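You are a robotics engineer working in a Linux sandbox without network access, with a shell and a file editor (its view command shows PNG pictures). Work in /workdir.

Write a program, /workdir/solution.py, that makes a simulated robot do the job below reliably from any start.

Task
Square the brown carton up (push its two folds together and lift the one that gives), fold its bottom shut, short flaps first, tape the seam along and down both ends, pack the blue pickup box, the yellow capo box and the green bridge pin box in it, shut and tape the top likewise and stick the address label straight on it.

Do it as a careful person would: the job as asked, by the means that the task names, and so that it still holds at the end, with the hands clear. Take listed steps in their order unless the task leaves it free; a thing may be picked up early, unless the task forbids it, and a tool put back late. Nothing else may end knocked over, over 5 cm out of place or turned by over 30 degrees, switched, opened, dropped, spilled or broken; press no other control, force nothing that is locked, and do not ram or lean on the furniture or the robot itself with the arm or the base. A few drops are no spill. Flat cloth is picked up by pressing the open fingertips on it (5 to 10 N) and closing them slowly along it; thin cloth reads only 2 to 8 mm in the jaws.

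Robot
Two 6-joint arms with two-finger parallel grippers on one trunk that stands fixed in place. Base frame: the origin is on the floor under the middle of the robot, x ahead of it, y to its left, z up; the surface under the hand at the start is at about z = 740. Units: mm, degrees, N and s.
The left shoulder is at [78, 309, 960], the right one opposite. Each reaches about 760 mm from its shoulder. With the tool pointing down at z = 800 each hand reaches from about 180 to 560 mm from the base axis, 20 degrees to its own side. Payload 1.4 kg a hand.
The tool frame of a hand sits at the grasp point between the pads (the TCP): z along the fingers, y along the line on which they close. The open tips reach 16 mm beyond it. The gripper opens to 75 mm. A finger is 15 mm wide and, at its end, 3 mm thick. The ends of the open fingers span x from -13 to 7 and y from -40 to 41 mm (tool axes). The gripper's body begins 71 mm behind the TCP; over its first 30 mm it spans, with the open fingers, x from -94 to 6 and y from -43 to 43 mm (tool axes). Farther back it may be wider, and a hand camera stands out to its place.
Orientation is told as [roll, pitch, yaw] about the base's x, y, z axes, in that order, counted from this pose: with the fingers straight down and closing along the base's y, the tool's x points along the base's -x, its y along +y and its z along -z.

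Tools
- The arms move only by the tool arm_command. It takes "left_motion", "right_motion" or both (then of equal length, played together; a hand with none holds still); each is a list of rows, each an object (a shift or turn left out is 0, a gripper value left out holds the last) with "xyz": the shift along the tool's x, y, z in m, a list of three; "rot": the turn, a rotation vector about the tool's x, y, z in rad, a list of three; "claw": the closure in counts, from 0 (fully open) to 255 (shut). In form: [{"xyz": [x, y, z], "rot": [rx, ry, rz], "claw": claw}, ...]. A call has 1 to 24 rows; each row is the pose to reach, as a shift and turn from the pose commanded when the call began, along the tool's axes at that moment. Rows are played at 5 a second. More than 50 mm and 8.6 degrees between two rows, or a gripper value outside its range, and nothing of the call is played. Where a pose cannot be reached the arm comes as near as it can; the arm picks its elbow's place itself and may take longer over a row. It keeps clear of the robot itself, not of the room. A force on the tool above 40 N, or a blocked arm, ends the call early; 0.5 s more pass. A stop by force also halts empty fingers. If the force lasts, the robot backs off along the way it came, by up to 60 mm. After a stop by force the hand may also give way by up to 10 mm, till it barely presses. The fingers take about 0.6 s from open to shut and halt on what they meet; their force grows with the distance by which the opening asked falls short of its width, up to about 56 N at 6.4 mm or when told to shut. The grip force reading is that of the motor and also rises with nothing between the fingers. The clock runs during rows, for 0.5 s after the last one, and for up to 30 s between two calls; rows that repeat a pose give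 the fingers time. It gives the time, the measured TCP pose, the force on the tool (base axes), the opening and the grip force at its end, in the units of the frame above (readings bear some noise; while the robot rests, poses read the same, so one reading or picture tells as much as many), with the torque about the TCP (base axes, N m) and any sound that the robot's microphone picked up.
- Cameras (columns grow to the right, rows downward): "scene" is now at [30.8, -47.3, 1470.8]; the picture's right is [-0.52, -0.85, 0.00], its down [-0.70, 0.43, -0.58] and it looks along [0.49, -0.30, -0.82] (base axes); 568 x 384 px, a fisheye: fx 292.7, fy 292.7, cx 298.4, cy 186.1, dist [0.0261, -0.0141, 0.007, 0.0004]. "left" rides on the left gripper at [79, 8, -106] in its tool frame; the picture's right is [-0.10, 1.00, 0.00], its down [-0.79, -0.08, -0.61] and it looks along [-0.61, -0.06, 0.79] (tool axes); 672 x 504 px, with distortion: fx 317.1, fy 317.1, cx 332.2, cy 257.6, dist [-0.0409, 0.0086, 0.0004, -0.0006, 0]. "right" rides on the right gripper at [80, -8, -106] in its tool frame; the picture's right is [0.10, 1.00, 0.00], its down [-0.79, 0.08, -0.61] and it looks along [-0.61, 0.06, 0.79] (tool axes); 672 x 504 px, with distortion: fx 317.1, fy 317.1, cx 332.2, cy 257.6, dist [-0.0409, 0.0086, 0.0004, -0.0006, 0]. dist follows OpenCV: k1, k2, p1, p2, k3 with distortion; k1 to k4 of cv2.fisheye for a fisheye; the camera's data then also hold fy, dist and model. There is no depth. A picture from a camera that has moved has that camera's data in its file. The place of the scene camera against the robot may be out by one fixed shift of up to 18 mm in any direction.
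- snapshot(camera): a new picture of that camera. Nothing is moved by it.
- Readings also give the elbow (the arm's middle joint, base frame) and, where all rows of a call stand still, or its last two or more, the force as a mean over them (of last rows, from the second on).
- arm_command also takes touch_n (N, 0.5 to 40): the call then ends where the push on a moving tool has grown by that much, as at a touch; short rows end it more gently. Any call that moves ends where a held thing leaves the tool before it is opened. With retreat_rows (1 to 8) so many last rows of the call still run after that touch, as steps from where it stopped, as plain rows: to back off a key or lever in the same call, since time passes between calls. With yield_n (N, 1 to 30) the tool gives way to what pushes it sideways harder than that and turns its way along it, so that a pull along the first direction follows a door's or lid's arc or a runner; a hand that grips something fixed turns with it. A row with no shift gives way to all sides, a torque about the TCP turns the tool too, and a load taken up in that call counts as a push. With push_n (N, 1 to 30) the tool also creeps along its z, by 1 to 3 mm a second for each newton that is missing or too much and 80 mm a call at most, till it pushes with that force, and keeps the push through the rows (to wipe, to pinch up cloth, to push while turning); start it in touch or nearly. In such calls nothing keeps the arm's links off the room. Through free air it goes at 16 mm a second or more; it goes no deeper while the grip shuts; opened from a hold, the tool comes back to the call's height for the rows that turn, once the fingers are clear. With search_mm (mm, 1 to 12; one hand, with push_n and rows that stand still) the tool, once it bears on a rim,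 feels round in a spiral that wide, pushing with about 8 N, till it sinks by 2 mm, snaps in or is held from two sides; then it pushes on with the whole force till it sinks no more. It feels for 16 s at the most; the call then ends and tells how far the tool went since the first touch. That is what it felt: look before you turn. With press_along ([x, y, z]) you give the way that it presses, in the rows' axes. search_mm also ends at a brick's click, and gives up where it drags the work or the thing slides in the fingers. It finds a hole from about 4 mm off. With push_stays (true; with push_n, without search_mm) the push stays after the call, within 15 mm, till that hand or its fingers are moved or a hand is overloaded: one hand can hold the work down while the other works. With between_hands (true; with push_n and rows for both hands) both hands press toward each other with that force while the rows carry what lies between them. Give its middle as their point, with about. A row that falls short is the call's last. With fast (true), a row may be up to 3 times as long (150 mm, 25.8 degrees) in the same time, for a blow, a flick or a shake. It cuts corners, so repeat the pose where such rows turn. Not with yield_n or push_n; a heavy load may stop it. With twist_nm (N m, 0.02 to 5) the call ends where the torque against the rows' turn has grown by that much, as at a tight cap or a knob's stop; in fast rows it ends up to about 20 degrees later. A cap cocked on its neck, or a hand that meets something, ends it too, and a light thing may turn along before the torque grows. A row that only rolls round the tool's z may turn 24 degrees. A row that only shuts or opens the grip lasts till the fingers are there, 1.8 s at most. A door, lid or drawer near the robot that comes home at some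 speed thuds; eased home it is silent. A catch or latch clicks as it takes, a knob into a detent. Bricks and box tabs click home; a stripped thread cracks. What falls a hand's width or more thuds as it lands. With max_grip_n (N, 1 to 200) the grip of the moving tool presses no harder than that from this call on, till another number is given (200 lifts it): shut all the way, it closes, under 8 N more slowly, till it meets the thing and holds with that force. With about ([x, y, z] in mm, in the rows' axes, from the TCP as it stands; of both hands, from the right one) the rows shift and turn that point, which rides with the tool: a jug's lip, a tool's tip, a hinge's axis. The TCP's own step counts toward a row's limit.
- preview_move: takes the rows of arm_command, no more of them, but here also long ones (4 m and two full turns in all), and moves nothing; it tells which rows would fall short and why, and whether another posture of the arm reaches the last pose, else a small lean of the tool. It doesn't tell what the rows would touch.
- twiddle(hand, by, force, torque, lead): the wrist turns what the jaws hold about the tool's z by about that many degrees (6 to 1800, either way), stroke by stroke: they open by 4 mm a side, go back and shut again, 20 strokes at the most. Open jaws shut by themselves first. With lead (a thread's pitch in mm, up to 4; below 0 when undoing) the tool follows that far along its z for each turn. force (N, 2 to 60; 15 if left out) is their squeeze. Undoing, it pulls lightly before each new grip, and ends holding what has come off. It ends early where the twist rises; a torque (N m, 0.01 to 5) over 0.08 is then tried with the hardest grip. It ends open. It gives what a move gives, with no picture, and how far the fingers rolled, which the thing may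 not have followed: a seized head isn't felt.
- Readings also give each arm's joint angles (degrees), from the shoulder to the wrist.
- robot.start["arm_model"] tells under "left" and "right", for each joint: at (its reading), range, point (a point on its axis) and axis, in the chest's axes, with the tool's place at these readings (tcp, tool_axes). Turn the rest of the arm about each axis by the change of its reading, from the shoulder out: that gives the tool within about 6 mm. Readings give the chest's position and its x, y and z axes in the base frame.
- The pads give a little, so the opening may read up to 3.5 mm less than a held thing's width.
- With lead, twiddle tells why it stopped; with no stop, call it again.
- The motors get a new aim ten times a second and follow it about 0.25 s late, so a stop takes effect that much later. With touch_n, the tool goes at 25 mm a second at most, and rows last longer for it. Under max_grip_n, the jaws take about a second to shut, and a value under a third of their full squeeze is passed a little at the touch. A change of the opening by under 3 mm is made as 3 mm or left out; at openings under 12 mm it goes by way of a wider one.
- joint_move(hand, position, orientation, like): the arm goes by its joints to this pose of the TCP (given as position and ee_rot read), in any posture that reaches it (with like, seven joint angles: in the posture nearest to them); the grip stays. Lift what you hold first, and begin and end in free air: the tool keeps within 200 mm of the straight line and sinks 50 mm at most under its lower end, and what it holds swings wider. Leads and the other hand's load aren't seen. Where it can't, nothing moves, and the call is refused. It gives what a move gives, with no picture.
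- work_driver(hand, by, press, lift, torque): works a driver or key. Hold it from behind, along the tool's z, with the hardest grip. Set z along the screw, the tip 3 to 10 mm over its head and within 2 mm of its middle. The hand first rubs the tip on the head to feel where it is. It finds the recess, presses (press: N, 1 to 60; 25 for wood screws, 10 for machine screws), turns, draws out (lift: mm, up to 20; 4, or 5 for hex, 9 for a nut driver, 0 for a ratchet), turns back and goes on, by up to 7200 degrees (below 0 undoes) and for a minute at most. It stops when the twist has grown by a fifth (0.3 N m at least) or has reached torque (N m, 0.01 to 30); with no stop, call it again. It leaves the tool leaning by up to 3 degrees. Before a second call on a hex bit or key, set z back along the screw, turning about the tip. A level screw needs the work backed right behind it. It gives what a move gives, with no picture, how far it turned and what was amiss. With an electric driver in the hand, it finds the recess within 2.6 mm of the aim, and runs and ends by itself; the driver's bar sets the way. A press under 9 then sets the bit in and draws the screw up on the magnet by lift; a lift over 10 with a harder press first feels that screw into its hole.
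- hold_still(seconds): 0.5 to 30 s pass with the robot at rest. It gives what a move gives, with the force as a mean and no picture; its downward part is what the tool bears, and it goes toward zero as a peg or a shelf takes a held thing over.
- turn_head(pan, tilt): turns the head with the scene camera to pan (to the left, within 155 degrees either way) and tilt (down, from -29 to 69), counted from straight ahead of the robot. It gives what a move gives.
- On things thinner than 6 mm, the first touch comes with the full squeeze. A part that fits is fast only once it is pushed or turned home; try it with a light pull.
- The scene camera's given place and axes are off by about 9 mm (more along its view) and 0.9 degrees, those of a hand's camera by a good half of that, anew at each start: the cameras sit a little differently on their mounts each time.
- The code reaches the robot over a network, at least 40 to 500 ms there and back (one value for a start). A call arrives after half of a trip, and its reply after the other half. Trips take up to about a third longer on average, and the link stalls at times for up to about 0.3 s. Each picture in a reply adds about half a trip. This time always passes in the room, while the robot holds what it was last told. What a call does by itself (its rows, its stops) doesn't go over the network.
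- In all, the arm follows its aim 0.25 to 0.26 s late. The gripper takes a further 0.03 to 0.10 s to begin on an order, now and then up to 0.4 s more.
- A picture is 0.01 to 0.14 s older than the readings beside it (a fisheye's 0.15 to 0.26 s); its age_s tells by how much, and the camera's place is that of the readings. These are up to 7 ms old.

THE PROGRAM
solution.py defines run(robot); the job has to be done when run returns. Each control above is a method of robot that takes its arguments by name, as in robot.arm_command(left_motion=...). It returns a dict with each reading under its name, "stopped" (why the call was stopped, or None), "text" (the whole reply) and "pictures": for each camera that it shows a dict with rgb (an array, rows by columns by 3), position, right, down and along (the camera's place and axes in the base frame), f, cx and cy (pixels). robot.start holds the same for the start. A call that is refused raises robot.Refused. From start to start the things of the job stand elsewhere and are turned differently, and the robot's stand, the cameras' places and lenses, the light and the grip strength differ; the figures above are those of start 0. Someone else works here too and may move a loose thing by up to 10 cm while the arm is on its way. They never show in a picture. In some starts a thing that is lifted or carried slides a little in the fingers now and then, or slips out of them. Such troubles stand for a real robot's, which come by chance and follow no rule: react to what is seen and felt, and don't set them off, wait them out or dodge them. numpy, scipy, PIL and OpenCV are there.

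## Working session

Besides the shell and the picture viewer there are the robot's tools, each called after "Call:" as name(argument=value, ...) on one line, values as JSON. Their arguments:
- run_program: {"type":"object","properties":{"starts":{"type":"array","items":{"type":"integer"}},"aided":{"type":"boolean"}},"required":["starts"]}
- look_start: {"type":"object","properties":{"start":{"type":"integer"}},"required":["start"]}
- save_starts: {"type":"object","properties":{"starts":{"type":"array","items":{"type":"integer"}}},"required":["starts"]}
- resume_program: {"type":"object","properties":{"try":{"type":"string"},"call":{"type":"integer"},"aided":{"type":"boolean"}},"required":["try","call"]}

Start 0 reads:
clock: 0.0
left_position: [282.2, 433.7, 1007.6]
left_ee_rot: [0.6, 0.0, 0.5]
left_contact_force: [0.7, -0.5, 0.5]
left_wrist_torque: [-0.02, 0.0, 0.02]
left_grip_width: 75.0
left_grip_force: 0.1
left_joint angles: [-26.4, 5.6, 0.0, 92.4, 81.7, 90.6, -25.9]
left_elbow: [101.1, 319.9, 1223.0]
right_position: [286.6, -170.6, 1015.0]
right_ee_rot: [0.5, 0.0, 0.1]
right_contact_force: [0.0, -0.8, -0.2]
right_wrist_torque: [0.01, 0.0, 0.0]
right_grip_width: 75.0
right_grip_force: 0.1
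right_joint angles: [25.3, 6.4, 0.0, 89.9, 83.6, 89.6, 25.2]
right_elbow: [104.0, -278.9, 1221.9]
chest position: [-0.1, 0.1, 959.8]
chest axes: [[1.0, 0.0, 0.0], [0.0, 1.0, 0.0], [0.0, 0.0, 1.0]]
head pan, tilt: [-31.6, 54.7]
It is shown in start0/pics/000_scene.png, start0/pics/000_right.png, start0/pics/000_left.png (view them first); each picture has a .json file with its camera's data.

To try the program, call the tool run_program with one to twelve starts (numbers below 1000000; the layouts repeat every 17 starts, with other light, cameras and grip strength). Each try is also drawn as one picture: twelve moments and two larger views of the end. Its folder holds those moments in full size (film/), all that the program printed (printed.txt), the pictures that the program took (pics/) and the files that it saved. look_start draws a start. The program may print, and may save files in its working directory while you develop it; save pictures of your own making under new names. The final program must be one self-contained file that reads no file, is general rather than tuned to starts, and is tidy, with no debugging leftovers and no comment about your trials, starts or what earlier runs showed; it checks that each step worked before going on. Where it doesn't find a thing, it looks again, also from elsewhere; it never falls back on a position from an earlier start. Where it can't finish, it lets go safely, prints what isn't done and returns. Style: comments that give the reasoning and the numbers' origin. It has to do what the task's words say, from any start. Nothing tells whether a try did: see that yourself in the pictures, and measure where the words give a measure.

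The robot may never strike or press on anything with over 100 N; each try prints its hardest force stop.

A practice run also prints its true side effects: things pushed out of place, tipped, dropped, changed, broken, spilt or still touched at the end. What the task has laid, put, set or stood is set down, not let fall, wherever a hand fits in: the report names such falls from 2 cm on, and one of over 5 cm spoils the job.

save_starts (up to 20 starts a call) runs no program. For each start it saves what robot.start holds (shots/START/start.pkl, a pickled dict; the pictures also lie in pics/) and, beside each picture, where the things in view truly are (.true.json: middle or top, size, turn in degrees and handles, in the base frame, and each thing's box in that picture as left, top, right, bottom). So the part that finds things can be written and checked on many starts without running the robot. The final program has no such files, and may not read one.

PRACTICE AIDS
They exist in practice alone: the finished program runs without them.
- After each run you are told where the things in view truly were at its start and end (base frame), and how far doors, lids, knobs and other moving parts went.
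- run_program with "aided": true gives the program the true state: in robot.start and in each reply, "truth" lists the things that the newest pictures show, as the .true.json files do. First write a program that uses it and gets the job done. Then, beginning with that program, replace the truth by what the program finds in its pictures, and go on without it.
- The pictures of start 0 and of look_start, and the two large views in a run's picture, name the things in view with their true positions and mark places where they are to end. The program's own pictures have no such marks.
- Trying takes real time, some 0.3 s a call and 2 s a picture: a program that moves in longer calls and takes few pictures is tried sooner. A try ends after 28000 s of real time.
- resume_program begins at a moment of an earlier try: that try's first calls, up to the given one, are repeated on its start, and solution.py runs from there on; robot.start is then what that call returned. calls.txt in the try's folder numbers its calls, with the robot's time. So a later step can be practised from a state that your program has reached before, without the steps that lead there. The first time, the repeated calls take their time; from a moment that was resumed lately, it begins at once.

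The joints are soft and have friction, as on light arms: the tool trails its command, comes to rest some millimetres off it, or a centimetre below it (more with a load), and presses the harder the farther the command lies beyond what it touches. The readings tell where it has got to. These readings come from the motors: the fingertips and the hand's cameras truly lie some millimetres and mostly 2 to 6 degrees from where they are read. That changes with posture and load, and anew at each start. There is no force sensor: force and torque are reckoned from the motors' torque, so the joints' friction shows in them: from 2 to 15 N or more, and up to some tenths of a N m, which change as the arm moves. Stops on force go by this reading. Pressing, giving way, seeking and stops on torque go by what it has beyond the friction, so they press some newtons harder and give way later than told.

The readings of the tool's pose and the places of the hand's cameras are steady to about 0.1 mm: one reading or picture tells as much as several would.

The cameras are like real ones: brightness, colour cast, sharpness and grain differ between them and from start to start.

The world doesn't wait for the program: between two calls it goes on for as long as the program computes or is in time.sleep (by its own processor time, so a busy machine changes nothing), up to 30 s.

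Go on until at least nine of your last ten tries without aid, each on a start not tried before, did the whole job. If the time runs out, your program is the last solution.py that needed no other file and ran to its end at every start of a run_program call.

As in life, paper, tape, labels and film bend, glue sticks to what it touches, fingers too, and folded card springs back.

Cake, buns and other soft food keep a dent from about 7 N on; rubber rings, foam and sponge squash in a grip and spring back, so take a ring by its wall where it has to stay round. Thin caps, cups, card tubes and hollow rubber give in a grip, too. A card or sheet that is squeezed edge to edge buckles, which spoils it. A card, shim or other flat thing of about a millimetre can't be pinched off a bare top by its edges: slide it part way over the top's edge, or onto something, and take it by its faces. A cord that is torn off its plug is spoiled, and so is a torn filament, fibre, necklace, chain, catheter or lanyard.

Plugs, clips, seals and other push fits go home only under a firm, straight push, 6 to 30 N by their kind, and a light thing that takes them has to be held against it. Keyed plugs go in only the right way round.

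```bash
cd /workdir; ls -laR . | head -50; cat start0/pics/*.json; nproc; free -g; python3 -V
```

```text
.:
total 16
drwxr-xr-x  4 agent agent 4096 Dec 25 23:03 .
drwxr-xr-x 22 root  root  4096 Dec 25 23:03 ..
drwxr-xr-x  2 agent agent 4096 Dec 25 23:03 pics
drwxr-xr-x  3 agent agent 4096 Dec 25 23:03 start0

./pics:
total 8
drwxr-xr-x 2 agent agent 4096 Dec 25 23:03 .
drwxr-xr-x 4 agent agent 4096 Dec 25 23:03 ..

./start0:
total 12
drwxr-xr-x 3 agent agent 4096 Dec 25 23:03 .
drwxr-xr-x 4 agent agent 4096 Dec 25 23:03 ..
drwxr-xr-x 2 agent agent 4096 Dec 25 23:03 pics

./start0/pics:
total 1252
drwxr-xr-x 2 agent agent   4096 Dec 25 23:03 .
drwxr-xr-x 3 agent agent   4096 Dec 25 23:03 ..
-rw-r--r-- 1 agent agent    274 Jan  1  1970 000_left.json
-rw-r--r-- 1 agent agent 477355 Jan  1  1970 000_left.png
-rw-r--r-- 1 agent agent    275 Jan  1  1970 000_right.json
-rw-r--r-- 1 agent agent 434690 Jan  1  1970 000_right.png
-rw-r--r-- 1 agent agent    271 Jan  1  1970 000_scene.json
-rw-r--r-- 1 agent agent 343256 Jan  1  1970 000_scene.png
{"position": [202.8, 438.8, 1114.4], "right": [0.0881, 0.996, 0.0113], "down": [0.7879, -0.0766, 0.611], "along": [0.6095, -0.0449, -0.7915], "f": 317.1, "cx": 332.2, "cy": 257.6, "fy": 317.1, "dist": [-0.0409, 0.0086, 0.0004, -0.0006, 0], "model": "radial", "age_s": 0.042}{"position": [207.5, -179.5, 1120.7], "right": [-0.1012, 0.9949, 0.0083], "down": [0.787, 0.0749, 0.6123], "along": [0.6086, 0.0685, -0.7906], "f": 317.1, "cx": 332.2, "cy": 257.6, "fy": 317.1, "dist": [-0.0409, 0.0086, 0.0004, -0.0006, 0], "model": "radial", "age_s": 0.025}{"position": [30.8, -47.3, 1470.8], "right": [-0.5239, -0.8518, 0.0], "down": [-0.6955, 0.4278, -0.5773], "along": [0.4918, -0.3025, -0.8165], "f": 292.7, "cx": 298.4, "cy": 186.1, "fy": 292.7, "dist":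 [0.0261, -0.0141, 0.007, 0.0004], "model": "fisheye", "age_s": 0.226}2
               total        used        free      shared  buff/cache   available
Mem:               3           0           3           0           0           3
Swap:              0           0           0
Python 3.13.15
```

View /workdir/start0/pics/000_scene.png

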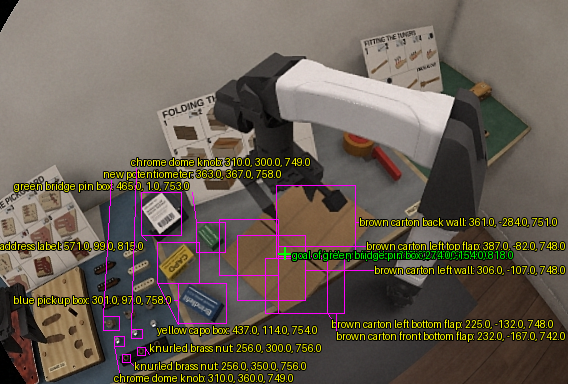

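View /workdir/start0/pics/000_right.png

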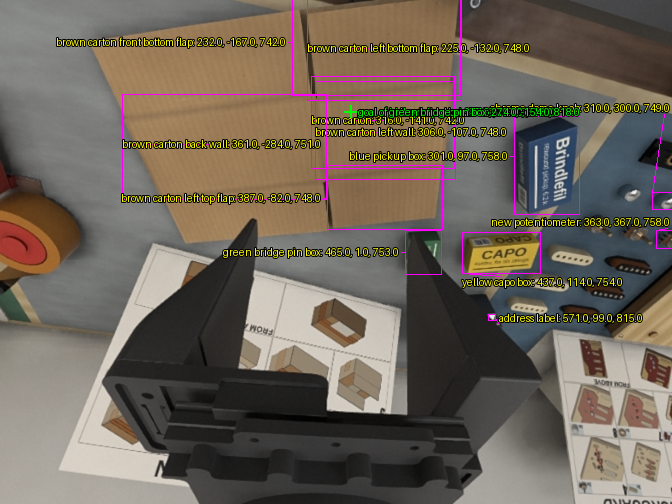

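View /workdir/start0/pics/000_left.png

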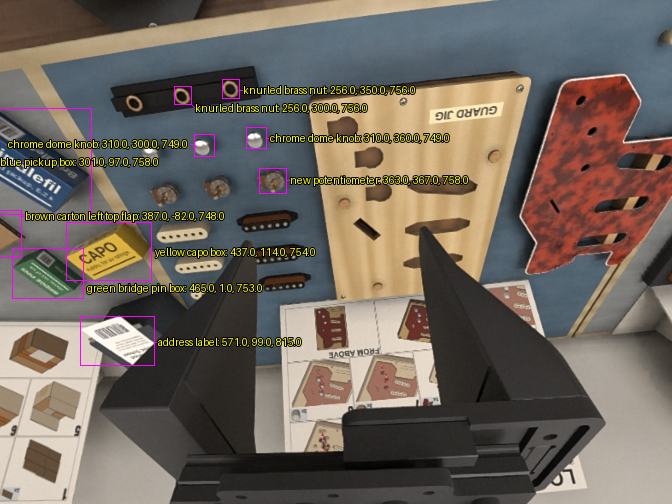

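Call:
save_starts(starts=[0,1,2,3,4,5,6,7,8,9,10,11,12,13,14,15,16])

```text
shots/0: start.pkl, pics/000_scene.true.json, pics/000_right.true.json, pics/000_left.true.json
shots/1: start.pkl, pics/000_scene.true.json, pics/000_right.true.json, pics/000_left.true.json
shots/2: start.pkl, pics/000_scene.true.json, pics/000_right.true.json, pics/000_left.true.json
shots/3: start.pkl, pics/000_scene.true.json, pics/000_right.true.json, pics/000_left.true.json
shots/4: start.pkl, pics/000_scene.true.json, pics/000_right.true.json, pics/000_left.true.json
shots/5: start.pkl, pics/000_scene.true.json, pics/000_right.true.json, pics/000_left.true.json
shots/6: start.pkl, pics/000_scene.true.json, pics/000_right.true.json, pics/000_left.true.json
shots/7: start.pkl, pics/000_scene.true.json, pics/000_right.true.json, pics/000_left.true.json
shots/8: start.pkl, pics/000_scene.true.json, pics/000_right.true.json, pics/000_left.true.json
shots/9: start.pkl, pics/000_scene.true.json, pics/000_right.true.json, pics/000_left.true.json
shots/10: start.pkl, pics/000_scene.true.json, pics/000_right.true.json, pics/000_left.true.json
shots/11: start.pkl, pics/000_scene.true.json, pics/000_right.true.json, pics/000_left.true.json
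shots/12: start.pkl, pics/000_scene.true.json, pics/000_right.true.json, pics/000_left.true.json
shots/13: start.pkl, pics/000_scene.true.json, pics/000_right.true.json, pics/000_left.true.json
shots/14: start.pkl, pics/000_scene.true.json, pics/000_right.true.json, pics/000_left.true.json
shots/15: start.pkl, pics/000_scene.true.json, pics/000_right.true.json, pics/000_left.true.json
shots/16: start.pkl, pics/000_scene.true.json, pics/000_right.true.json, pics/000_left.true.json
```

```bash
cd /workdir; ls -la shots/0 shots/0/pics; for c in scene right left; do echo $c; cat shots/0/pics/000_$c.true.json; echo; done; python3 -c "
import pickle
s=pickle.load(open('shots/0/start.pkl','rb'))
for k,v in s.items():
    if k=='pictures':
        for c,p in v.items(): print(c,{a:(b if a!='rgb' else b.shape) for a,b in p.items()})
    else: print(k,':',v)
"; pip list 2>/dev/null
```

```text
shots/0:
total 2644
drwxr-xr-x  3 agent agent    4096 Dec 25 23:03 .
drwxr-xr-x 19 agent agent    4096 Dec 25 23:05 ..
drwxr-xr-x  2 agent agent    4096 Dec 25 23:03 pics
-rw-r--r--  1 agent agent 2691488 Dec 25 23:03 start.pkl

shots/0/pics:
total 1248
drwxr-xr-x 2 agent agent   4096 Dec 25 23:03 .
drwxr-xr-x 3 agent agent   4096 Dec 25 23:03 ..
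-rw-r--r-- 1 agent agent    274 Jan  1  1970 000_left.json
-rw-r--r-- 1 agent agent 478383 Jan  1  1970 000_left.png
-rw-r--r-- 1 agent agent   2929 Jan  1  1970 000_left.true.json
-rw-r--r-- 1 agent agent    275 Jan  1  1970 000_right.json
-rw-r--r-- 1 agent agent 426142 Jan  1  1970 000_right.png
-rw-r--r-- 1 agent agent   2990 Jan  1  1970 000_right.true.json
-rw-r--r-- 1 agent agent    271 Jan  1  1970 000_scene.json
-rw-r--r-- 1 agent agent 335143 Jan  1  1970 000_scene.png
-rw-r--r-- 1 agent agent   3054 Jan  1  1970 000_scene.true.json
scene
{"time_s": 0.0, "things": [{"name": "brown carton", "centre": [316.0, -141.0, 742.0], "size": [220.0, 101.0, 4.0], "yaw": -73.0, "tilt": 0, "foot_top_z": [740.0, 743.0]}, {"name": "blue pickup box", "centre": [301.0, 97.0, 758.0], "size": [100.0, 52.0, 36.0], "yaw": 33.0, "tilt": 0, "foot_top_z": [740.0, 776.0], "box": [178, 283, 226, 323]}, {"name": "brown carton inside", "top": [274.0, -154.0, 818.0], "size": [208.0, 138.0], "yaw": -73.0}, {"name": "yellow capo box", "centre": [437.0, 114.0, 754.0], "size": [95.0, 48.0, 28.0], "yaw": 108.0, "tilt": 0, "foot_top_z": [740.0, 768.0], "box": [157, 242, 199, 283]}, {"name": "green bridge pin box", "centre": [465.0, 1.0, 753.0], "size": [70.0, 42.0, 26.0], "yaw": -165.0, "tilt": 0, "foot_top_z": [740.0, 766.0], "box": [196, 222, 225, 252]}, {"name": "address label", "centre": [571.0, 99.0, 815.0], "size": [76.0, 114.0, 0.0], "yaw": -75.0, "tilt": 0, "foot_top_z": [814.0, 816.0], "box": [141, 192, 181, 235]}, {"name": "knurled brass nut", "centre": [256.0, 350.0, 756.0], "size": [15.0, 15.0, 5.0], "yaw": -90.0, "tilt": 0, "foot_top_z": [754.0, 759.0], "box": [122, 354, 130, 362]}, {"name": "chrome dome knob", "centre": [310.0, 360.0, 749.0], "size": [19.0, 19.0, 19.0], "yaw": -90.0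, "tilt": 0, "foot_top_z": [740.0, 759.0], "box": [114, 336, 124, 346]}, {"name": "brown carton left wall", "centre": [306.0, -107.0, 748.0], "moves": "turns", "axis": [-0.95, -0.3, 0.0], "pivot": [328.0, -179.0, 749.0], "now": 2.0, "shut_open": [90.0, 0.0], "box": [237, 235, 305, 300]}, {"name": "brown carton left bottom flap", "centre": [225.0, -132.0, 748.0], "handles": [[204.0, -164.0, 749.0]], "moves": "turns", "axis": [0.3, -0.95, 0.03], "pivot": [261.0, -121.0, 748.0], "now": 0.0, "shut_open": [90.0, 0.0], "box": [265, 258, 327, 313]}, {"name": "brown carton front bottom flap", "centre": [232.0, -167.0, 742.0], "handles": [[193.0, -142.0, 742.0]], "moves": "turns", "axis": [-0.3, 0.95, 0.0], "pivot": [268.0, -156.0, 742.0], "now": 0.0, "shut_open": [90.0, 0.0], "box": [278, 256, 344, 313]}, {"name": "new potentiometer", "centre": [363.0, 367.0, 758.0], "size": [30.0, 24.0, 36.0], "yaw": -90.0, "tilt": 0, "foot_top_z": [740.0, 776.0], "box": [103, 316, 119, 330]}, {"name": "knurled brass nut", "centre": [256.0, 300.0, 756.0], "size": [15.0, 15.0, 5.0], "yaw": -90.0, "tilt": 0, "foot_top_z": [754.0, 759.0], "box": [137, 347, 145, 355]}, {"name": "chrome dome knob", "centre": [310.0, 300.0, 749.0], "size": [19.0, 19.0, 19.0], "yaw": -90.0, "tilt": 0, "foot_top_z": [740.0, 759.0], "box": [131, 329, 142, 338]}, {"name": "brown carton back wall", "centre": [361.0, -284.0, 751.0], "moves": "turns", "axis": [-0.95, -0.3, 0.0], "pivot": [394.0, -389.0, 749.0], "now": 178.0, "shut_open": [90.0, 0.0], "box": [276, 185, 355, 258]}, {"name": "brown carton left top flap", "centre": [387.0, -82.0, 748.0], "handles": [[415.0, -73.0, 748.0]], "moves": "turns", "axis": [-0.3, 0.95, -0.03], "pivot": [351.0, -93.0, 748.0], "now": 0.0, "shut_open": [90.0, 0.0], "box": [219, 219, 278,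 275]}]}
right
{"time_s": 0.0, "things": [{"name": "brown carton", "centre": [316.0, -141.0, 742.0], "size": [220.0, 101.0, 4.0], "yaw": -73.0, "tilt": 0, "foot_top_z": [740.0, 743.0], "box": [311, 76, 454, 168]}, {"name": "blue pickup box", "centre": [301.0, 97.0, 758.0], "size": [100.0, 52.0, 36.0], "yaw": 33.0, "tilt": 0, "foot_top_z": [740.0, 776.0], "box": [514, 116, 579, 214]}, {"name": "brown carton inside", "top": [274.0, -154.0, 818.0], "size": [208.0, 138.0], "yaw": -73.0}, {"name": "yellow capo box", "centre": [437.0, 114.0, 754.0], "size": [95.0, 48.0, 28.0], "yaw": 108.0, "tilt": 0, "foot_top_z": [740.0, 768.0], "box": [462, 232, 540, 273]}, {"name": "green bridge pin box", "centre": [465.0, 1.0, 753.0], "size": [70.0, 42.0, 26.0], "yaw": -165.0, "tilt": 0, "foot_top_z": [740.0, 766.0], "box": [405, 230, 441, 274]}, {"name": "address label", "centre": [571.0, 99.0, 815.0], "size": [76.0, 114.0, 0.0], "yaw": -75.0, "tilt": 0, "foot_top_z": [814.0, 816.0], "box": [488, 314, 495, 320]}, {"name": "knurled brass nut", "centre": [256.0, 350.0, 756.0], "size": [15.0, 15.0, 5.0], "yaw": -90.0, "tilt": 0, "foot_top_z": [754.0, 759.0]}, {"name": "chrome dome knob", "centre": [310.0, 360.0, 749.0], "size": [19.0, 19.0, 19.0], "yaw": -90.0, "tilt": 0, "foot_top_z": [740.0, 759.0]}, {"name": "brown carton left wall", "centre": [306.0, -107.0, 748.0], "moves": "turns", "axis": [-0.95, -0.3, 0.0], "pivot": [328.0, -179.0, 749.0], "now": 2.0, "shut_open": [90.0, 0.0], "box": [315, 81, 455, 179]}, {"name": "brown carton left bottom flap", "centre": [225.0, -132.0, 748.0], "handles": [[204.0, -164.0, 749.0]], "moves": "turns", "axis": [0.3, -0.95, 0.03], "pivot": [261.0, -121.0, 748.0], "now": 0.0, "shut_open": [90.0, 0.0], "box": [307, -6, 461, 100]}, {"name": "brown carton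 front bottom flap", "centre": [232.0, -167.0, 742.0], "handles": [[193.0, -142.0, 742.0]], "moves": "turns", "axis": [-0.3, 0.95, 0.0], "pivot": [268.0, -156.0, 742.0], "now": 0.0, "shut_open": [90.0, 0.0], "box": [292, -7, 460, 95]}, {"name": "new potentiometer", "centre": [363.0, 367.0, 758.0], "size": [30.0, 24.0, 36.0], "yaw": -90.0, "tilt": 0, "foot_top_z": [740.0, 776.0], "box": [656, 230, 678, 248]}, {"name": "knurled brass nut", "centre": [256.0, 300.0, 756.0], "size": [15.0, 15.0, 5.0], "yaw": -90.0, "tilt": 0, "foot_top_z": [754.0, 759.0]}, {"name": "chrome dome knob", "centre": [310.0, 300.0, 749.0], "size": [19.0, 19.0, 19.0], "yaw": -90.0, "tilt": 0, "foot_top_z": [740.0, 759.0], "box": [652, 192, 677, 209]}, {"name": "brown carton back wall", "centre": [361.0, -284.0, 751.0], "moves": "turns", "axis": [-0.95, -0.3, 0.0], "pivot": [394.0, -389.0, 749.0], "now": 178.0, "shut_open": [90.0, 0.0], "box": [122, 94, 326, 199]}, {"name": "brown carton left top flap", "centre": [387.0, -82.0, 748.0], "handles": [[415.0, -73.0, 748.0]], "moves": "turns", "axis": [-0.3, 0.95, -0.03], "pivot": [351.0, -93.0, 748.0], "now": 0.0, "shut_open": [90.0, 0.0], "box": [327, 165, 442, 229]}]}
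left
{"time_s": 0.0, "things": [{"name": "brown carton", "centre": [316.0, -141.0, 742.0], "size": [220.0, 101.0, 4.0], "yaw": -73.0, "tilt": 0, "foot_top_z": [740.0, 743.0]}, {"name": "blue pickup box", "centre": [301.0, 97.0, 758.0], "size": [100.0, 52.0, 36.0], "yaw": 33.0, "tilt": 0, "foot_top_z": [740.0, 776.0], "box": [-15, 108, 91, 214]}, {"name": "brown carton inside", "top": [274.0, -154.0, 818.0], "size": [208.0, 138.0], "yaw": -73.0}, {"name": "yellow capo box", "centre": [437.0, 114.0, 754.0], "size": [95.0, 48.0, 28.0], "yaw": 108.0, "tilt": 0, "foot_top_z": [740.0, 768.0], "box": [66, 222, 151, 280]}, {"name": "green bridge pin box", "centre": [465.0, 1.0, 753.0], "size": [70.0, 42.0, 26.0], "yaw": -165.0, "tilt": 0, "foot_top_z": [740.0, 766.0], "box": [12, 248, 83, 298]}, {"name": "address label", "centre": [571.0, 99.0, 815.0], "size": [76.0, 114.0, 0.0], "yaw": -75.0, "tilt": 0, "foot_top_z": [814.0, 816.0], "box": [80, 316, 154, 365]}, {"name": "knurled brass nut", "centre": [256.0, 350.0, 756.0], "size": [15.0, 15.0, 5.0], "yaw": -90.0, "tilt": 0, "foot_top_z": [754.0, 759.0], "box": [222, 79, 239, 98]}, {"name": "chrome dome knob", "centre": [310.0, 360.0, 749.0], "size": [19.0, 19.0, 19.0], "yaw": -90.0, "tilt": 0, "foot_top_z": [740.0, 759.0], "box": [246, 127, 266, 148]}, {"name": "brown carton left wall", "centre": [306.0, -107.0, 748.0], "moves": "turns", "axis": [-0.95, -0.3, 0.0], "pivot": [328.0, -179.0, 749.0], "now": 2.0, "shut_open": [90.0, 0.0]}, {"name": "brown carton left bottom flap", "centre": [225.0, -132.0, 748.0], "handles": [[204.0, -164.0, 749.0]], "moves": "turns", "axis": [0.3, -0.95, 0.03], "pivot": [261.0, -121.0, 748.0], "now": 0.0, "shut_open": [90.0, 0.0]}, {"name": "brown carton front bottom flap", "centre": [232.0, -167.0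, 742.0], "handles": [[193.0, -142.0, 742.0]], "moves": "turns", "axis": [-0.3, 0.95, 0.0], "pivot": [268.0, -156.0, 742.0], "now": 0.0, "shut_open": [90.0, 0.0]}, {"name": "new potentiometer", "centre": [363.0, 367.0, 758.0], "size": [30.0, 24.0, 36.0], "yaw": -90.0, "tilt": 0, "foot_top_z": [740.0, 776.0], "box": [259, 168, 286, 193]}, {"name": "knurled brass nut", "centre": [256.0, 300.0, 756.0], "size": [15.0, 15.0, 5.0], "yaw": -90.0, "tilt": 0, "foot_top_z": [754.0, 759.0], "box": [174, 86, 191, 104]}, {"name": "chrome dome knob", "centre": [310.0, 300.0, 749.0], "size": [19.0, 19.0, 19.0], "yaw": -90.0, "tilt": 0, "foot_top_z": [740.0, 759.0], "box": [194, 134, 214, 156]}, {"name": "brown carton back wall", "centre": [361.0, -284.0, 751.0], "moves": "turns", "axis": [-0.95, -0.3, 0.0], "pivot": [394.0, -389.0, 749.0], "now": 178.0, "shut_open": [90.0, 0.0]}, {"name": "brown carton left top flap", "centre": [387.0, -82.0, 748.0], "handles": [[415.0, -73.0, 748.0]], "moves": "turns", "axis": [-0.3, 0.95, -0.03], "pivot": [351.0, -93.0, 748.0], "now": 0.0, "shut_open": [90.0, 0.0], "box": [-15, 210, 21, 257]}]}
stopped : None
text : clock: 0.0
left_position: [282.2, 433.7, 1007.6]
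left_ee_rot: [0.6, 0.0, 0.5]
left_contact_force: [0.7, -0.5, 0.5]
left_wrist_torque: [-0.02, 0.0, 0.02]
left_grip_width: 75.0
left_grip_force: 0.1
left_joint angles: [-26.4, 5.6, 0.0, 92.4, 81.7, 90.6, -25.9]
left_elbow: [101.1, 319.9, 1223.0]
right_position: [286.6, -170.6, 1015.0]
right_ee_rot: [0.5, 0.0, 0.1]
right_contact_force: [0.0, -0.8, -0.2]
right_wrist_torque: [0.01, 0.0, 0.0]
right_grip_width: 75.0
right_grip_force: 0.1
right_joint angles: [25.3, 6.4, 0.0, 89.9, 83.6, 89.6, 25.2]
right_elbow: [104.0, -278.9, 1221.9]
chest position: [-0.1, 0.1, 959.8]
chest axes: [[1.0, 0.0, 0.0], [0.0, 1.0, 0.0], [0.0, 0.0, 1.0]]
head pan, tilt: [-31.6, 54.7]
clock : 0.0
left_position : [282.2, 433.7, 1007.6]
left_ee_rot : [0.6, 0.0, 0.5]
left_contact_force : [0.7, -0.5, 0.5]
left_wrist_torque : [-0.02, 0.0, 0.02]
left_grip_width : 75.0
left_grip_force : 0.1
left_joint angles : [-26.4, 5.6, 0.0, 92.4, 81.7, 90.6, -25.9]
left_elbow : [101.1, 319.9, 1223.0]
right_position : [286.6, -170.6, 1015.0]
right_ee_rot : [0.5, 0.0, 0.1]
right_contact_force : [0.0, -0.8, -0.2]
right_wrist_torque : [0.01, 0.0, 0.0]
right_grip_width : 75.0
right_grip_force : 0.1
right_joint angles : [25.3, 6.4, 0.0, 89.9, 83.6, 89.6, 25.2]
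right_elbow : [104.0, -278.9, 1221.9]
chest position : [-0.1, 0.1, 959.8]
chest axes : [[1.0, 0.0, 0.0], [0.0, 1.0, 0.0], [0.0, 0.0, 1.0]]
head pan, tilt : [-31.6, 54.7]
scene {'position': array([  30.8,  -47.3, 1470.8]), 'right': array([-0.5239, -0.8518,  0.    ]), 'down': array([-0.6955,  0.4278, -0.5773]), 'along': array([ 0.4918, -0.3025, -0.8165]), 'f': 292.7, 'cx': 298.4, 'cy': 186.1, 'fy': 292.7, 'dist': array([ 0.0261, -0.0141,  0.007 ,  0.0004]), 'model': 'fisheye', 'age_s': 0.226, 'rgb': (384, 568, 3)}
right {'position': array([ 207.5, -179.5, 1120.7]), 'right': array([-0.1012,  0.9949,  0.0083]), 'down': array([0.787 , 0.0749, 0.6123]), 'along': array([ 0.6086,  0.0685, -0.7906]), 'f': 317.1, 'cx': 332.2, 'cy': 257.6, 'fy': 317.1, 'dist': array([-0.0409,  0.0086,  0.0004, -0.0006,  0.    ]), 'model': 'radial', 'age_s': 0.025, 'rgb': (504, 672, 3)}
left {'position': array([ 202.8,  438.8, 1114.4]), 'right': array([0.0881, 0.996 , 0.0113]), 'down': array([ 0.7879, -0.0766,  0.611 ]), 'along': array([ 0.6095, -0.0449, -0.7915]), 'f': 317.1, 'cx': 332.2, 'cy': 257.6, 'fy': 317.1, 'dist': array([-0.0409,  0.0086,  0.0004, -0.0006,  0.    ]), 'model': 'radial', 'age_s': 0.042, 'rgb': (504, 672, 3)}
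arm_model : {'left': {'at': [-26.4, 5.63, 0.0, 92.41, 81.68, 90.58, -25.93], 'range': [[-148.0, 173.0], [-88.0, 118.0], [0.0, 0.0], [2.0, 175.0], [-88.0, 88.0], [2.0, 178.0], [-118.0, 118.0]], 'point': [[60.0, 300.0, -40.9], [77.9, 308.9, 0.0], [77.9, 308.9, 0.0], [101.1, 320.4, 262.7], [325.9, 432.0, 287.9], [361.6, 449.7, 214.1], [326.2, 432.6, 178.6]], 'axis': [[0.0, 0.0, -1.0], [-0.4447, 0.8957, 0.0], [0.0, 0.0, 0.0], [-0.4447, 0.8957, 0.0], [-0.4447, 0.8957, 0.0], [0.8957, 0.4447, 0.0049], [0.0001, -0.0113, 0.9999]], 'slides': [False, False, False, False, False, False, False], 'tcp': [282.2, 433.7, 47.6], 'tool_axes': [[-1.0, -0.0082, 0.0], [-0.0082, 0.9999, 0.0113], [-0.0001, 0.0113, -0.9999]]}, 'right': {'at': [25.34, 6.36, 0.0, 89.88, 83.58, 89.57, 25.2], 'range': [[-148.0, 173.0], [-88.0, 118.0], [0.0, 0.0], [2.0, 175.0], [-88.0, 88.0], [2.0, 178.0], [-118.0, 118.0]], 'point': [[60.0, -300.0, -40.9], [78.1, -291.4, 0.0], [78.1, -291.4, 0.0], [104.5, -278.9, 262.4], [330.5, -171.9, 295.4], [366.4, -154.9, 221.5], [330.7, -171.5, 186.1]], 'axis': [[0.0, 0.0, 1.0], [-0.428, 0.9038, 0.0], [0.0, 0.0, 0.0], [-0.428, 0.9038, 0.0], [-0.428, 0.9038, 0.0], [-0.9038, -0.428, -0.0031], [-0.0004, 0.0081, -1.0]], 'slides': [False, False, False, False, False, False, False], 'tcp': [286.7, -170.6, 55.1], 'tool_axes': [[-1.0, -0.0025, 0.0003], [-0.0025, 1.0, 0.0081], [-0.0004, 0.0081, -1.0]]}}
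```

```bash
cd /workdir; mkdir -p tmp; python3 -c "
import pickle, cv2, numpy as np
ims=[]
for s in range(17):
    d=pickle.load(open(f'shots/{s}/start.pkl','rb'))
    im=d['pictures']['scene']['rgb'][:,:,::-1].copy()
    cv2.putText(im,str(s),(10,30),0,1,(0,255,255),2)
    ims.append(im)
ims.append(np.zeros_like(ims[0]))
for k in range(2):
    rows=[np.hstack(ims[k*9+i*3:k*9+i*3+3]) for i in range(3)]
    cv2.imwrite(f'tmp/scenes{k}.png',np.vstack(rows))
d=pickle.load(open('shots/0/start.pkl','rb'))
cv2.imwrite('tmp/s0big.png',cv2.resize(d['pictures']['scene']['rgb'][:,:,::-1],None,fx=3,fy=3,interpolation=cv2.INTER_CUBIC))
"
python3 - <<'E'
import json,pickle
for s in range(17):
    d=pickle.load(open(f'/workdir/shots/{s}/start.pkl','rb'))
    t=json.load(open(f'/workdir/shots/{s}/pics/000_scene.true.json'))
    print(s,d['left_position'],d['right_position'],d['head pan, tilt'],d['chest position'])
    for th in t['things']:
        if th['name'] in('brown carton','blue pickup box','yellow capo box','green bridge pin box','address label','brown carton inside') or 'tape' in th['name']:
            print('   ',th['name'],th.get('centre',th.get('top')),th['size'],th['yaw'])
    print('   ',sorted(set(th['name'] for th in t['things'] if 'carton' not in th['name'])))
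E
```

```text
0 [282.2, 433.7, 1007.6] [286.6, -170.6, 1015.0] [-31.6, 54.7] [-0.1, 0.1, 959.8]
    brown carton [316.0, -141.0, 742.0] [220.0, 101.0, 4.0] -73.0
    blue pickup box [301.0, 97.0, 758.0] [100.0, 52.0, 36.0] 33.0
    brown carton inside [274.0, -154.0, 818.0] [208.0, 138.0] -73.0
    yellow capo box [437.0, 114.0, 754.0] [95.0, 48.0, 28.0] 108.0
    green bridge pin box [465.0, 1.0, 753.0] [70.0, 42.0, 26.0] -165.0
    address label [571.0, 99.0, 815.0] [76.0, 114.0, 0.0] -75.0
    ['address label', 'blue pickup box', 'chrome dome knob', 'green bridge pin box', 'knurled brass nut', 'new potentiometer', 'yellow capo box']
1 [296.9, 407.3, 953.4] [308.7, -244.6, 980.2] [-45.6, 52.0] [0.2, 0.0, 959.9]
    blue pickup box [223.0, 50.0, 758.0] [100.0, 52.0, 36.0] -92.0
    brown carton inside [325.0, -210.0, 818.0] [208.0, 138.0] -93.0
    yellow capo box [308.0, 50.0, 754.0] [95.0, 48.0, 28.0] -89.0
    green bridge pin box [411.0, 80.0, 753.0] [70.0, 42.0, 26.0] -6.0
    address label [528.0, 50.0, 815.0] [76.0, 114.0, 0.0] -90.0
    ['address label', 'bare single coil', 'blue pickup box', 'chrome dome knob', 'green bridge pin box', 'knurled brass nut', 'new potentiometer', 'nut rail', 'yellow capo box']
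2 [340.0, 197.3, 954.9] [308.6, -126.3, 978.4] [8.1, 68.8] [-0.3, -0.0, 959.9]
    brown carton [414.0, -90.0, 742.0] [220.0, 101.0, 4.0] -88.0
    blue pickup box [367.0, 196.0, 758.0] [100.0, 52.0, 36.0] -94.0
    brown carton inside [370.0, -91.0, 818.0] [208.0, 138.0] -88.0
    yellow capo box [480.0, 97.0, 754.0] [95.0, 48.0, 28.0] -87.0
    green bridge pin box [575.0, 79.0, 753.0] [70.0, 42.0, 26.0] -49.0
    address label [700.0, 174.0, 815.0] [76.0, 114.0, 0.0] -105.0
    ['address label', 'blue pickup box', 'chrome dome knob', 'green bridge pin box', 'knurled brass nut', 'new potentiometer', 'nut rail', 'yellow capo box']
3 [304.7, 128.0, 982.0] [310.3, -119.1, 955.1] [22.9, 64.3] [0.0, -0.1, 959.9]
    brown carton [345.0, -100.0, 742.0] [220.0, 101.0, 4.0] -76.0
    blue pickup box [238.0, 213.0, 758.0] [100.0, 52.0, 36.0] -95.0
    brown carton inside [302.0, -110.0, 818.0] [208.0, 138.0] -76.0
    yellow capo box [369.0, 104.0, 754.0] [95.0, 48.0, 28.0] -88.0
    green bridge pin box [474.0, 131.0, 753.0] [70.0, 42.0, 26.0] 139.0
    address label [580.0, 146.0, 815.0] [76.0, 114.0, 0.0] -96.0
    ['address label', 'blue pickup box', 'cream coil cover', 'green bridge pin box', 'new potentiometer', 'yellow capo box']
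4 [346.5, 188.5, 955.8] [260.6, -77.0, 1005.7] [-1.5, 64.3] [-0.1, -0.1, 960.1]
    brown carton [376.0, -22.0, 742.0] [220.0, 101.0, 4.0] -88.0
    blue pickup box [379.0, 268.0, 758.0] [100.0, 52.0, 36.0] -40.0
    brown carton inside [332.0, -23.0, 818.0] [208.0, 138.0] -88.0
    yellow capo box [353.0, 153.0, 754.0] [95.0, 48.0, 28.0] -171.0
    green bridge pin box [542.0, 133.0, 753.0] [70.0, 42.0, 26.0] -126.0
    address label [647.0, 233.0, 815.0] [76.0, 114.0, 0.0] -104.0
    ['address label', 'blue pickup box', 'chrome dome knob', 'cream coil cover', 'green bridge pin box', 'knurled brass nut', 'new potentiometer', 'yellow capo box']
5 [341.2, 197.0, 954.7] [269.9, -32.8, 956.4] [1.7, 41.0] [0.0, -0.2, 960.0]
    brown carton [351.0, -13.0, 742.0] [220.0, 101.0, 4.0] -79.0
    blue pickup box [277.0, 197.0, 758.0] [100.0, 52.0, 36.0] -77.0
    brown carton inside [307.0, -22.0, 818.0] [208.0, 138.0] -79.0
    yellow capo box [381.0, 208.0, 754.0] [95.0, 48.0, 28.0] -127.0
    green bridge pin box [529.0, 238.0, 753.0] [70.0, 42.0, 26.0] 121.0
    address label [626.0, 160.0, 815.0] [76.0, 114.0, 0.0] -79.0
    ['address label', 'blue pickup box', 'chrome dome knob', 'cream coil cover', 'green bridge pin box', 'knurled brass nut', 'new potentiometer', 'yellow capo box']
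6 [260.3, 462.9, 1004.1] [312.1, -118.8, 955.6] [23.2, 46.5] [-0.1, 0.1, 959.9]
    brown carton [501.0, -102.0, 742.0] [220.0, 101.0, 4.0] -91.0
    blue pickup box [381.0, 182.0, 758.0] [100.0, 52.0, 36.0] 156.0
    brown carton inside [457.0, -102.0, 818.0] [208.0, 138.0] -91.0
    yellow capo box [551.0, 184.0, 754.0] [95.0, 48.0, 28.0] -86.0
    green bridge pin box [416.0, 75.0, 753.0] [70.0, 42.0, 26.0] -168.0
    address label [628.0, 100.0, 815.0] [76.0, 114.0, 0.0] -90.0
    ['address label', 'blue pickup box', 'chrome dome knob', 'green bridge pin box', 'knurled brass nut', 'nut rail', 'yellow capo box']
7 [308.5, 126.8, 994.7] [289.5, -164.7, 983.1] [2.8, 68.8] [-0.1, -0.0, 959.9]
    brown carton [533.0, -175.0, 742.0] [220.0, 101.0, 4.0] -90.0
    blue pickup box [392.0, 131.0, 758.0] [100.0, 52.0, 36.0] -91.0
    brown carton inside [488.0, -175.0, 818.0] [208.0, 138.0] -90.0
    yellow capo box [533.0, 129.0, 754.0] [95.0, 48.0, 28.0] 176.0
    green bridge pin box [631.0, 43.0, 753.0] [70.0, 42.0, 26.0] 80.0
    address label [728.0, 50.0, 815.0] [76.0, 114.0, 0.0] -90.0
    ['address label', 'blue pickup box', 'chrome dome knob', 'green bridge pin box', 'knurled brass nut', 'new potentiometer', 'nut rail', 'yellow capo box']
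8 [305.9, 380.4, 952.7] [281.3, -276.6, 955.3] [-22.1, 51.9] [0.1, 0.1, 960.0]
    brown carton [323.0, -242.0, 742.0] [220.0, 101.0, 4.0] -78.0
    blue pickup box [277.0, -5.0, 758.0] [100.0, 52.0, 36.0] -31.0
    brown carton inside [279.0, -251.0, 818.0] [208.0, 138.0] -78.0
    yellow capo box [439.0, 60.0, 754.0] [95.0, 48.0, 28.0] 36.0
    green bridge pin box [404.0, -56.0, 753.0] [70.0, 42.0, 26.0] -5.0
    address label [569.0, 25.0, 815.0] [76.0, 114.0, 0.0] -92.0
    ['address label', 'bare single coil', 'blue pickup box', 'chrome dome knob', 'green bridge pin box', 'knurled brass nut', 'new potentiometer', 'yellow capo box']
9 [326.2, 82.7, 955.9] [291.2, -265.1, 955.1] [-24.3, 55.3] [0.1, 0.1, 960.1]
    brown carton [299.0, -197.0, 742.0] [220.0, 101.0, 4.0] -92.0
    blue pickup box [211.0, -10.0, 758.0] [100.0, 52.0, 36.0] 137.0
    brown carton inside [254.0, -196.0, 818.0] [208.0, 138.0] -92.0
    yellow capo box [297.0, 115.0, 754.0] [95.0, 48.0, 28.0] -56.0
    green bridge pin box [393.0, 60.0, 753.0] [70.0, 42.0, 26.0] -94.0
    address label [541.0, 80.0, 815.0] [76.0, 114.0, 0.0] -86.0
    ['address label', 'blue pickup box', 'cream coil cover', 'green bridge pin box', 'new potentiometer', 'yellow capo box']
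10 [280.8, 441.7, 958.4] [327.2, -220.1, 993.8] [-33.8, 56.5] [-0.1, 0.1, 960.0]
    brown carton [533.0, -158.0, 742.0] [220.0, 101.0, 4.0] -113.0
    blue pickup box [406.0, 75.0, 758.0] [100.0, 52.0, 36.0] -62.0
    brown carton inside [492.0, -140.0, 818.0] [208.0, 138.0] -113.0
    yellow capo box [536.0, 53.0, 754.0] [95.0, 48.0, 28.0] 124.0
    green bridge pin box [639.0, 43.0, 753.0] [70.0, 42.0, 26.0] 71.0
    address label [728.0, 29.0, 815.0] [76.0, 114.0, 0.0] -95.0
    ['address label', 'blue pickup box', 'chrome dome knob', 'green bridge pin box', 'knurled brass nut', 'new potentiometer', 'nut rail', 'yellow capo box']
11 [277.3, 440.9, 954.5] [296.1, -154.1, 981.3] [12.8, 65.2] [0.1, -0.0, 960.1]
    brown carton [386.0, -157.0, 742.0] [220.0, 101.0, 4.0] -86.0
    blue pickup box [261.0, 81.0, 758.0] [100.0, 52.0, 36.0] 111.0
    brown carton inside [342.0, -160.0, 818.0] [208.0, 138.0] -86.0
    yellow capo box [411.0, 72.0, 754.0] [95.0, 48.0, 28.0] 136.0
    green bridge pin box [453.0, 190.0, 753.0] [70.0, 42.0, 26.0] 128.0
    address label [584.0, 97.0, 815.0] [76.0, 114.0, 0.0] -85.0
    ['address label', 'blue pickup box', 'chrome dome knob', 'green bridge pin box', 'knurled brass nut', 'new potentiometer', 'nut rail', 'yellow capo box']
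12 [294.2, 157.9, 997.7] [255.6, -93.0, 1021.8] [20.3, 46.0] [-0.0, 0.1, 960.1]
    brown carton [431.0, -73.0, 742.0] [220.0, 101.0, 4.0] -81.0
    blue pickup box [359.0, 181.0, 758.0] [100.0, 52.0, 36.0] -84.0
    brown carton inside [387.0, -80.0, 818.0] [208.0, 138.0] -81.0
    yellow capo box [439.0, 126.0, 754.0] [95.0, 48.0, 28.0] -92.0
    green bridge pin box [531.0, 121.0, 753.0] [70.0, 42.0, 26.0] 115.0
    address label [653.0, 152.0, 815.0] [76.0, 114.0, 0.0] -55.0
    ['address label', 'blue pickup box', 'chrome dome knob', 'green bridge pin box', 'knurled brass nut', 'new potentiometer', 'nut rail', 'yellow capo box']
13 [279.0, 433.2, 981.5] [335.5, -208.1, 955.2] [-18.7, 61.6] [-0.1, -0.0, 960.0]
    brown carton [409.0, -154.0, 742.0] [220.0, 101.0, 4.0] -91.0
    blue pickup box [358.0, 119.0, 758.0] [100.0, 52.0, 36.0] 36.0
    brown carton inside [365.0, -153.0, 818.0] [208.0, 138.0] -91.0
    yellow capo box [583.0, -3.0, 754.0] [95.0, 48.0, 28.0] -87.0
    green bridge pin box [501.0, 22.0, 753.0] [70.0, 42.0, 26.0] -139.0
    address label [693.0, 100.0, 815.0] [76.0, 114.0, 0.0] -56.0
    ['address label', 'blue pickup box', 'chrome dome knob', 'green bridge pin box', 'knurled brass nut', 'nut rail', 'yellow capo box']
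14 [292.6, 415.0, 953.2] [296.1, -260.5, 955.3] [-0.7, 58.0] [0.1, 0.1, 960.1]
    blue pickup box [295.0, 3.0, 758.0] [100.0, 52.0, 36.0] -89.0
    brown carton inside [316.0, -184.0, 818.0] [208.0, 138.0] -90.0
    yellow capo box [406.0, 24.0, 754.0] [95.0, 48.0, 28.0] 98.0
    green bridge pin box [549.0, 9.0, 753.0] [70.0, 42.0, 26.0] 3.0
    address label [658.0, 91.0, 815.0] [76.0, 114.0, 0.0] -104.0
    ['address label', 'blue pickup box', 'chrome dome knob', 'green bridge pin box', 'knurled brass nut', 'new potentiometer', 'nut rail', 'yellow capo box']
15 [275.4, 445.0, 953.6] [300.8, -142.3, 1005.3] [-10.6, 68.8] [-0.1, -0.1, 960.1]
    brown carton [468.0, -122.0, 742.0] [220.0, 101.0, 4.0] -87.0
    blue pickup box [350.0, 36.0, 758.0] [100.0, 52.0, 36.0] -111.0
    brown carton inside [424.0, -124.0, 818.0] [208.0, 138.0] -87.0
    yellow capo box [468.0, 64.0, 754.0] [95.0, 48.0, 28.0] 122.0
    green bridge pin box [558.0, 87.0, 753.0] [70.0, 42.0, 26.0] -106.0
    address label [715.0, 47.0, 815.0] [76.0, 114.0, 0.0] -61.0
    ['address label', 'blue pickup box', 'chrome dome knob', 'green bridge pin box', 'knurled brass nut', 'new potentiometer', 'nut rail', 'yellow capo box']
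16 [309.9, 541.4, 957.0] [260.7, -85.7, 995.7] [11.6, 65.6] [-0.0, -0.0, 959.9]
    brown carton [455.0, -85.0, 742.0] [220.0, 101.0, 4.0] -79.0
    blue pickup box [288.0, 241.0, 758.0] [100.0, 52.0, 36.0] 101.0
    brown carton inside [411.0, -94.0, 818.0] [208.0, 138.0] -79.0
    yellow capo box [369.0, 109.0, 754.0] [95.0, 48.0, 28.0] 133.0
    green bridge pin box [414.0, 230.0, 753.0] [70.0, 42.0, 26.0] -61.0
    address label [660.0, 143.0, 815.0] [76.0, 114.0, 0.0] -98.0
    ['address label', 'blue pickup box', 'chrome dome knob', 'green bridge pin box', 'knurled brass nut', 'new potentiometer', 'nut rail', 'yellow capo box']
```

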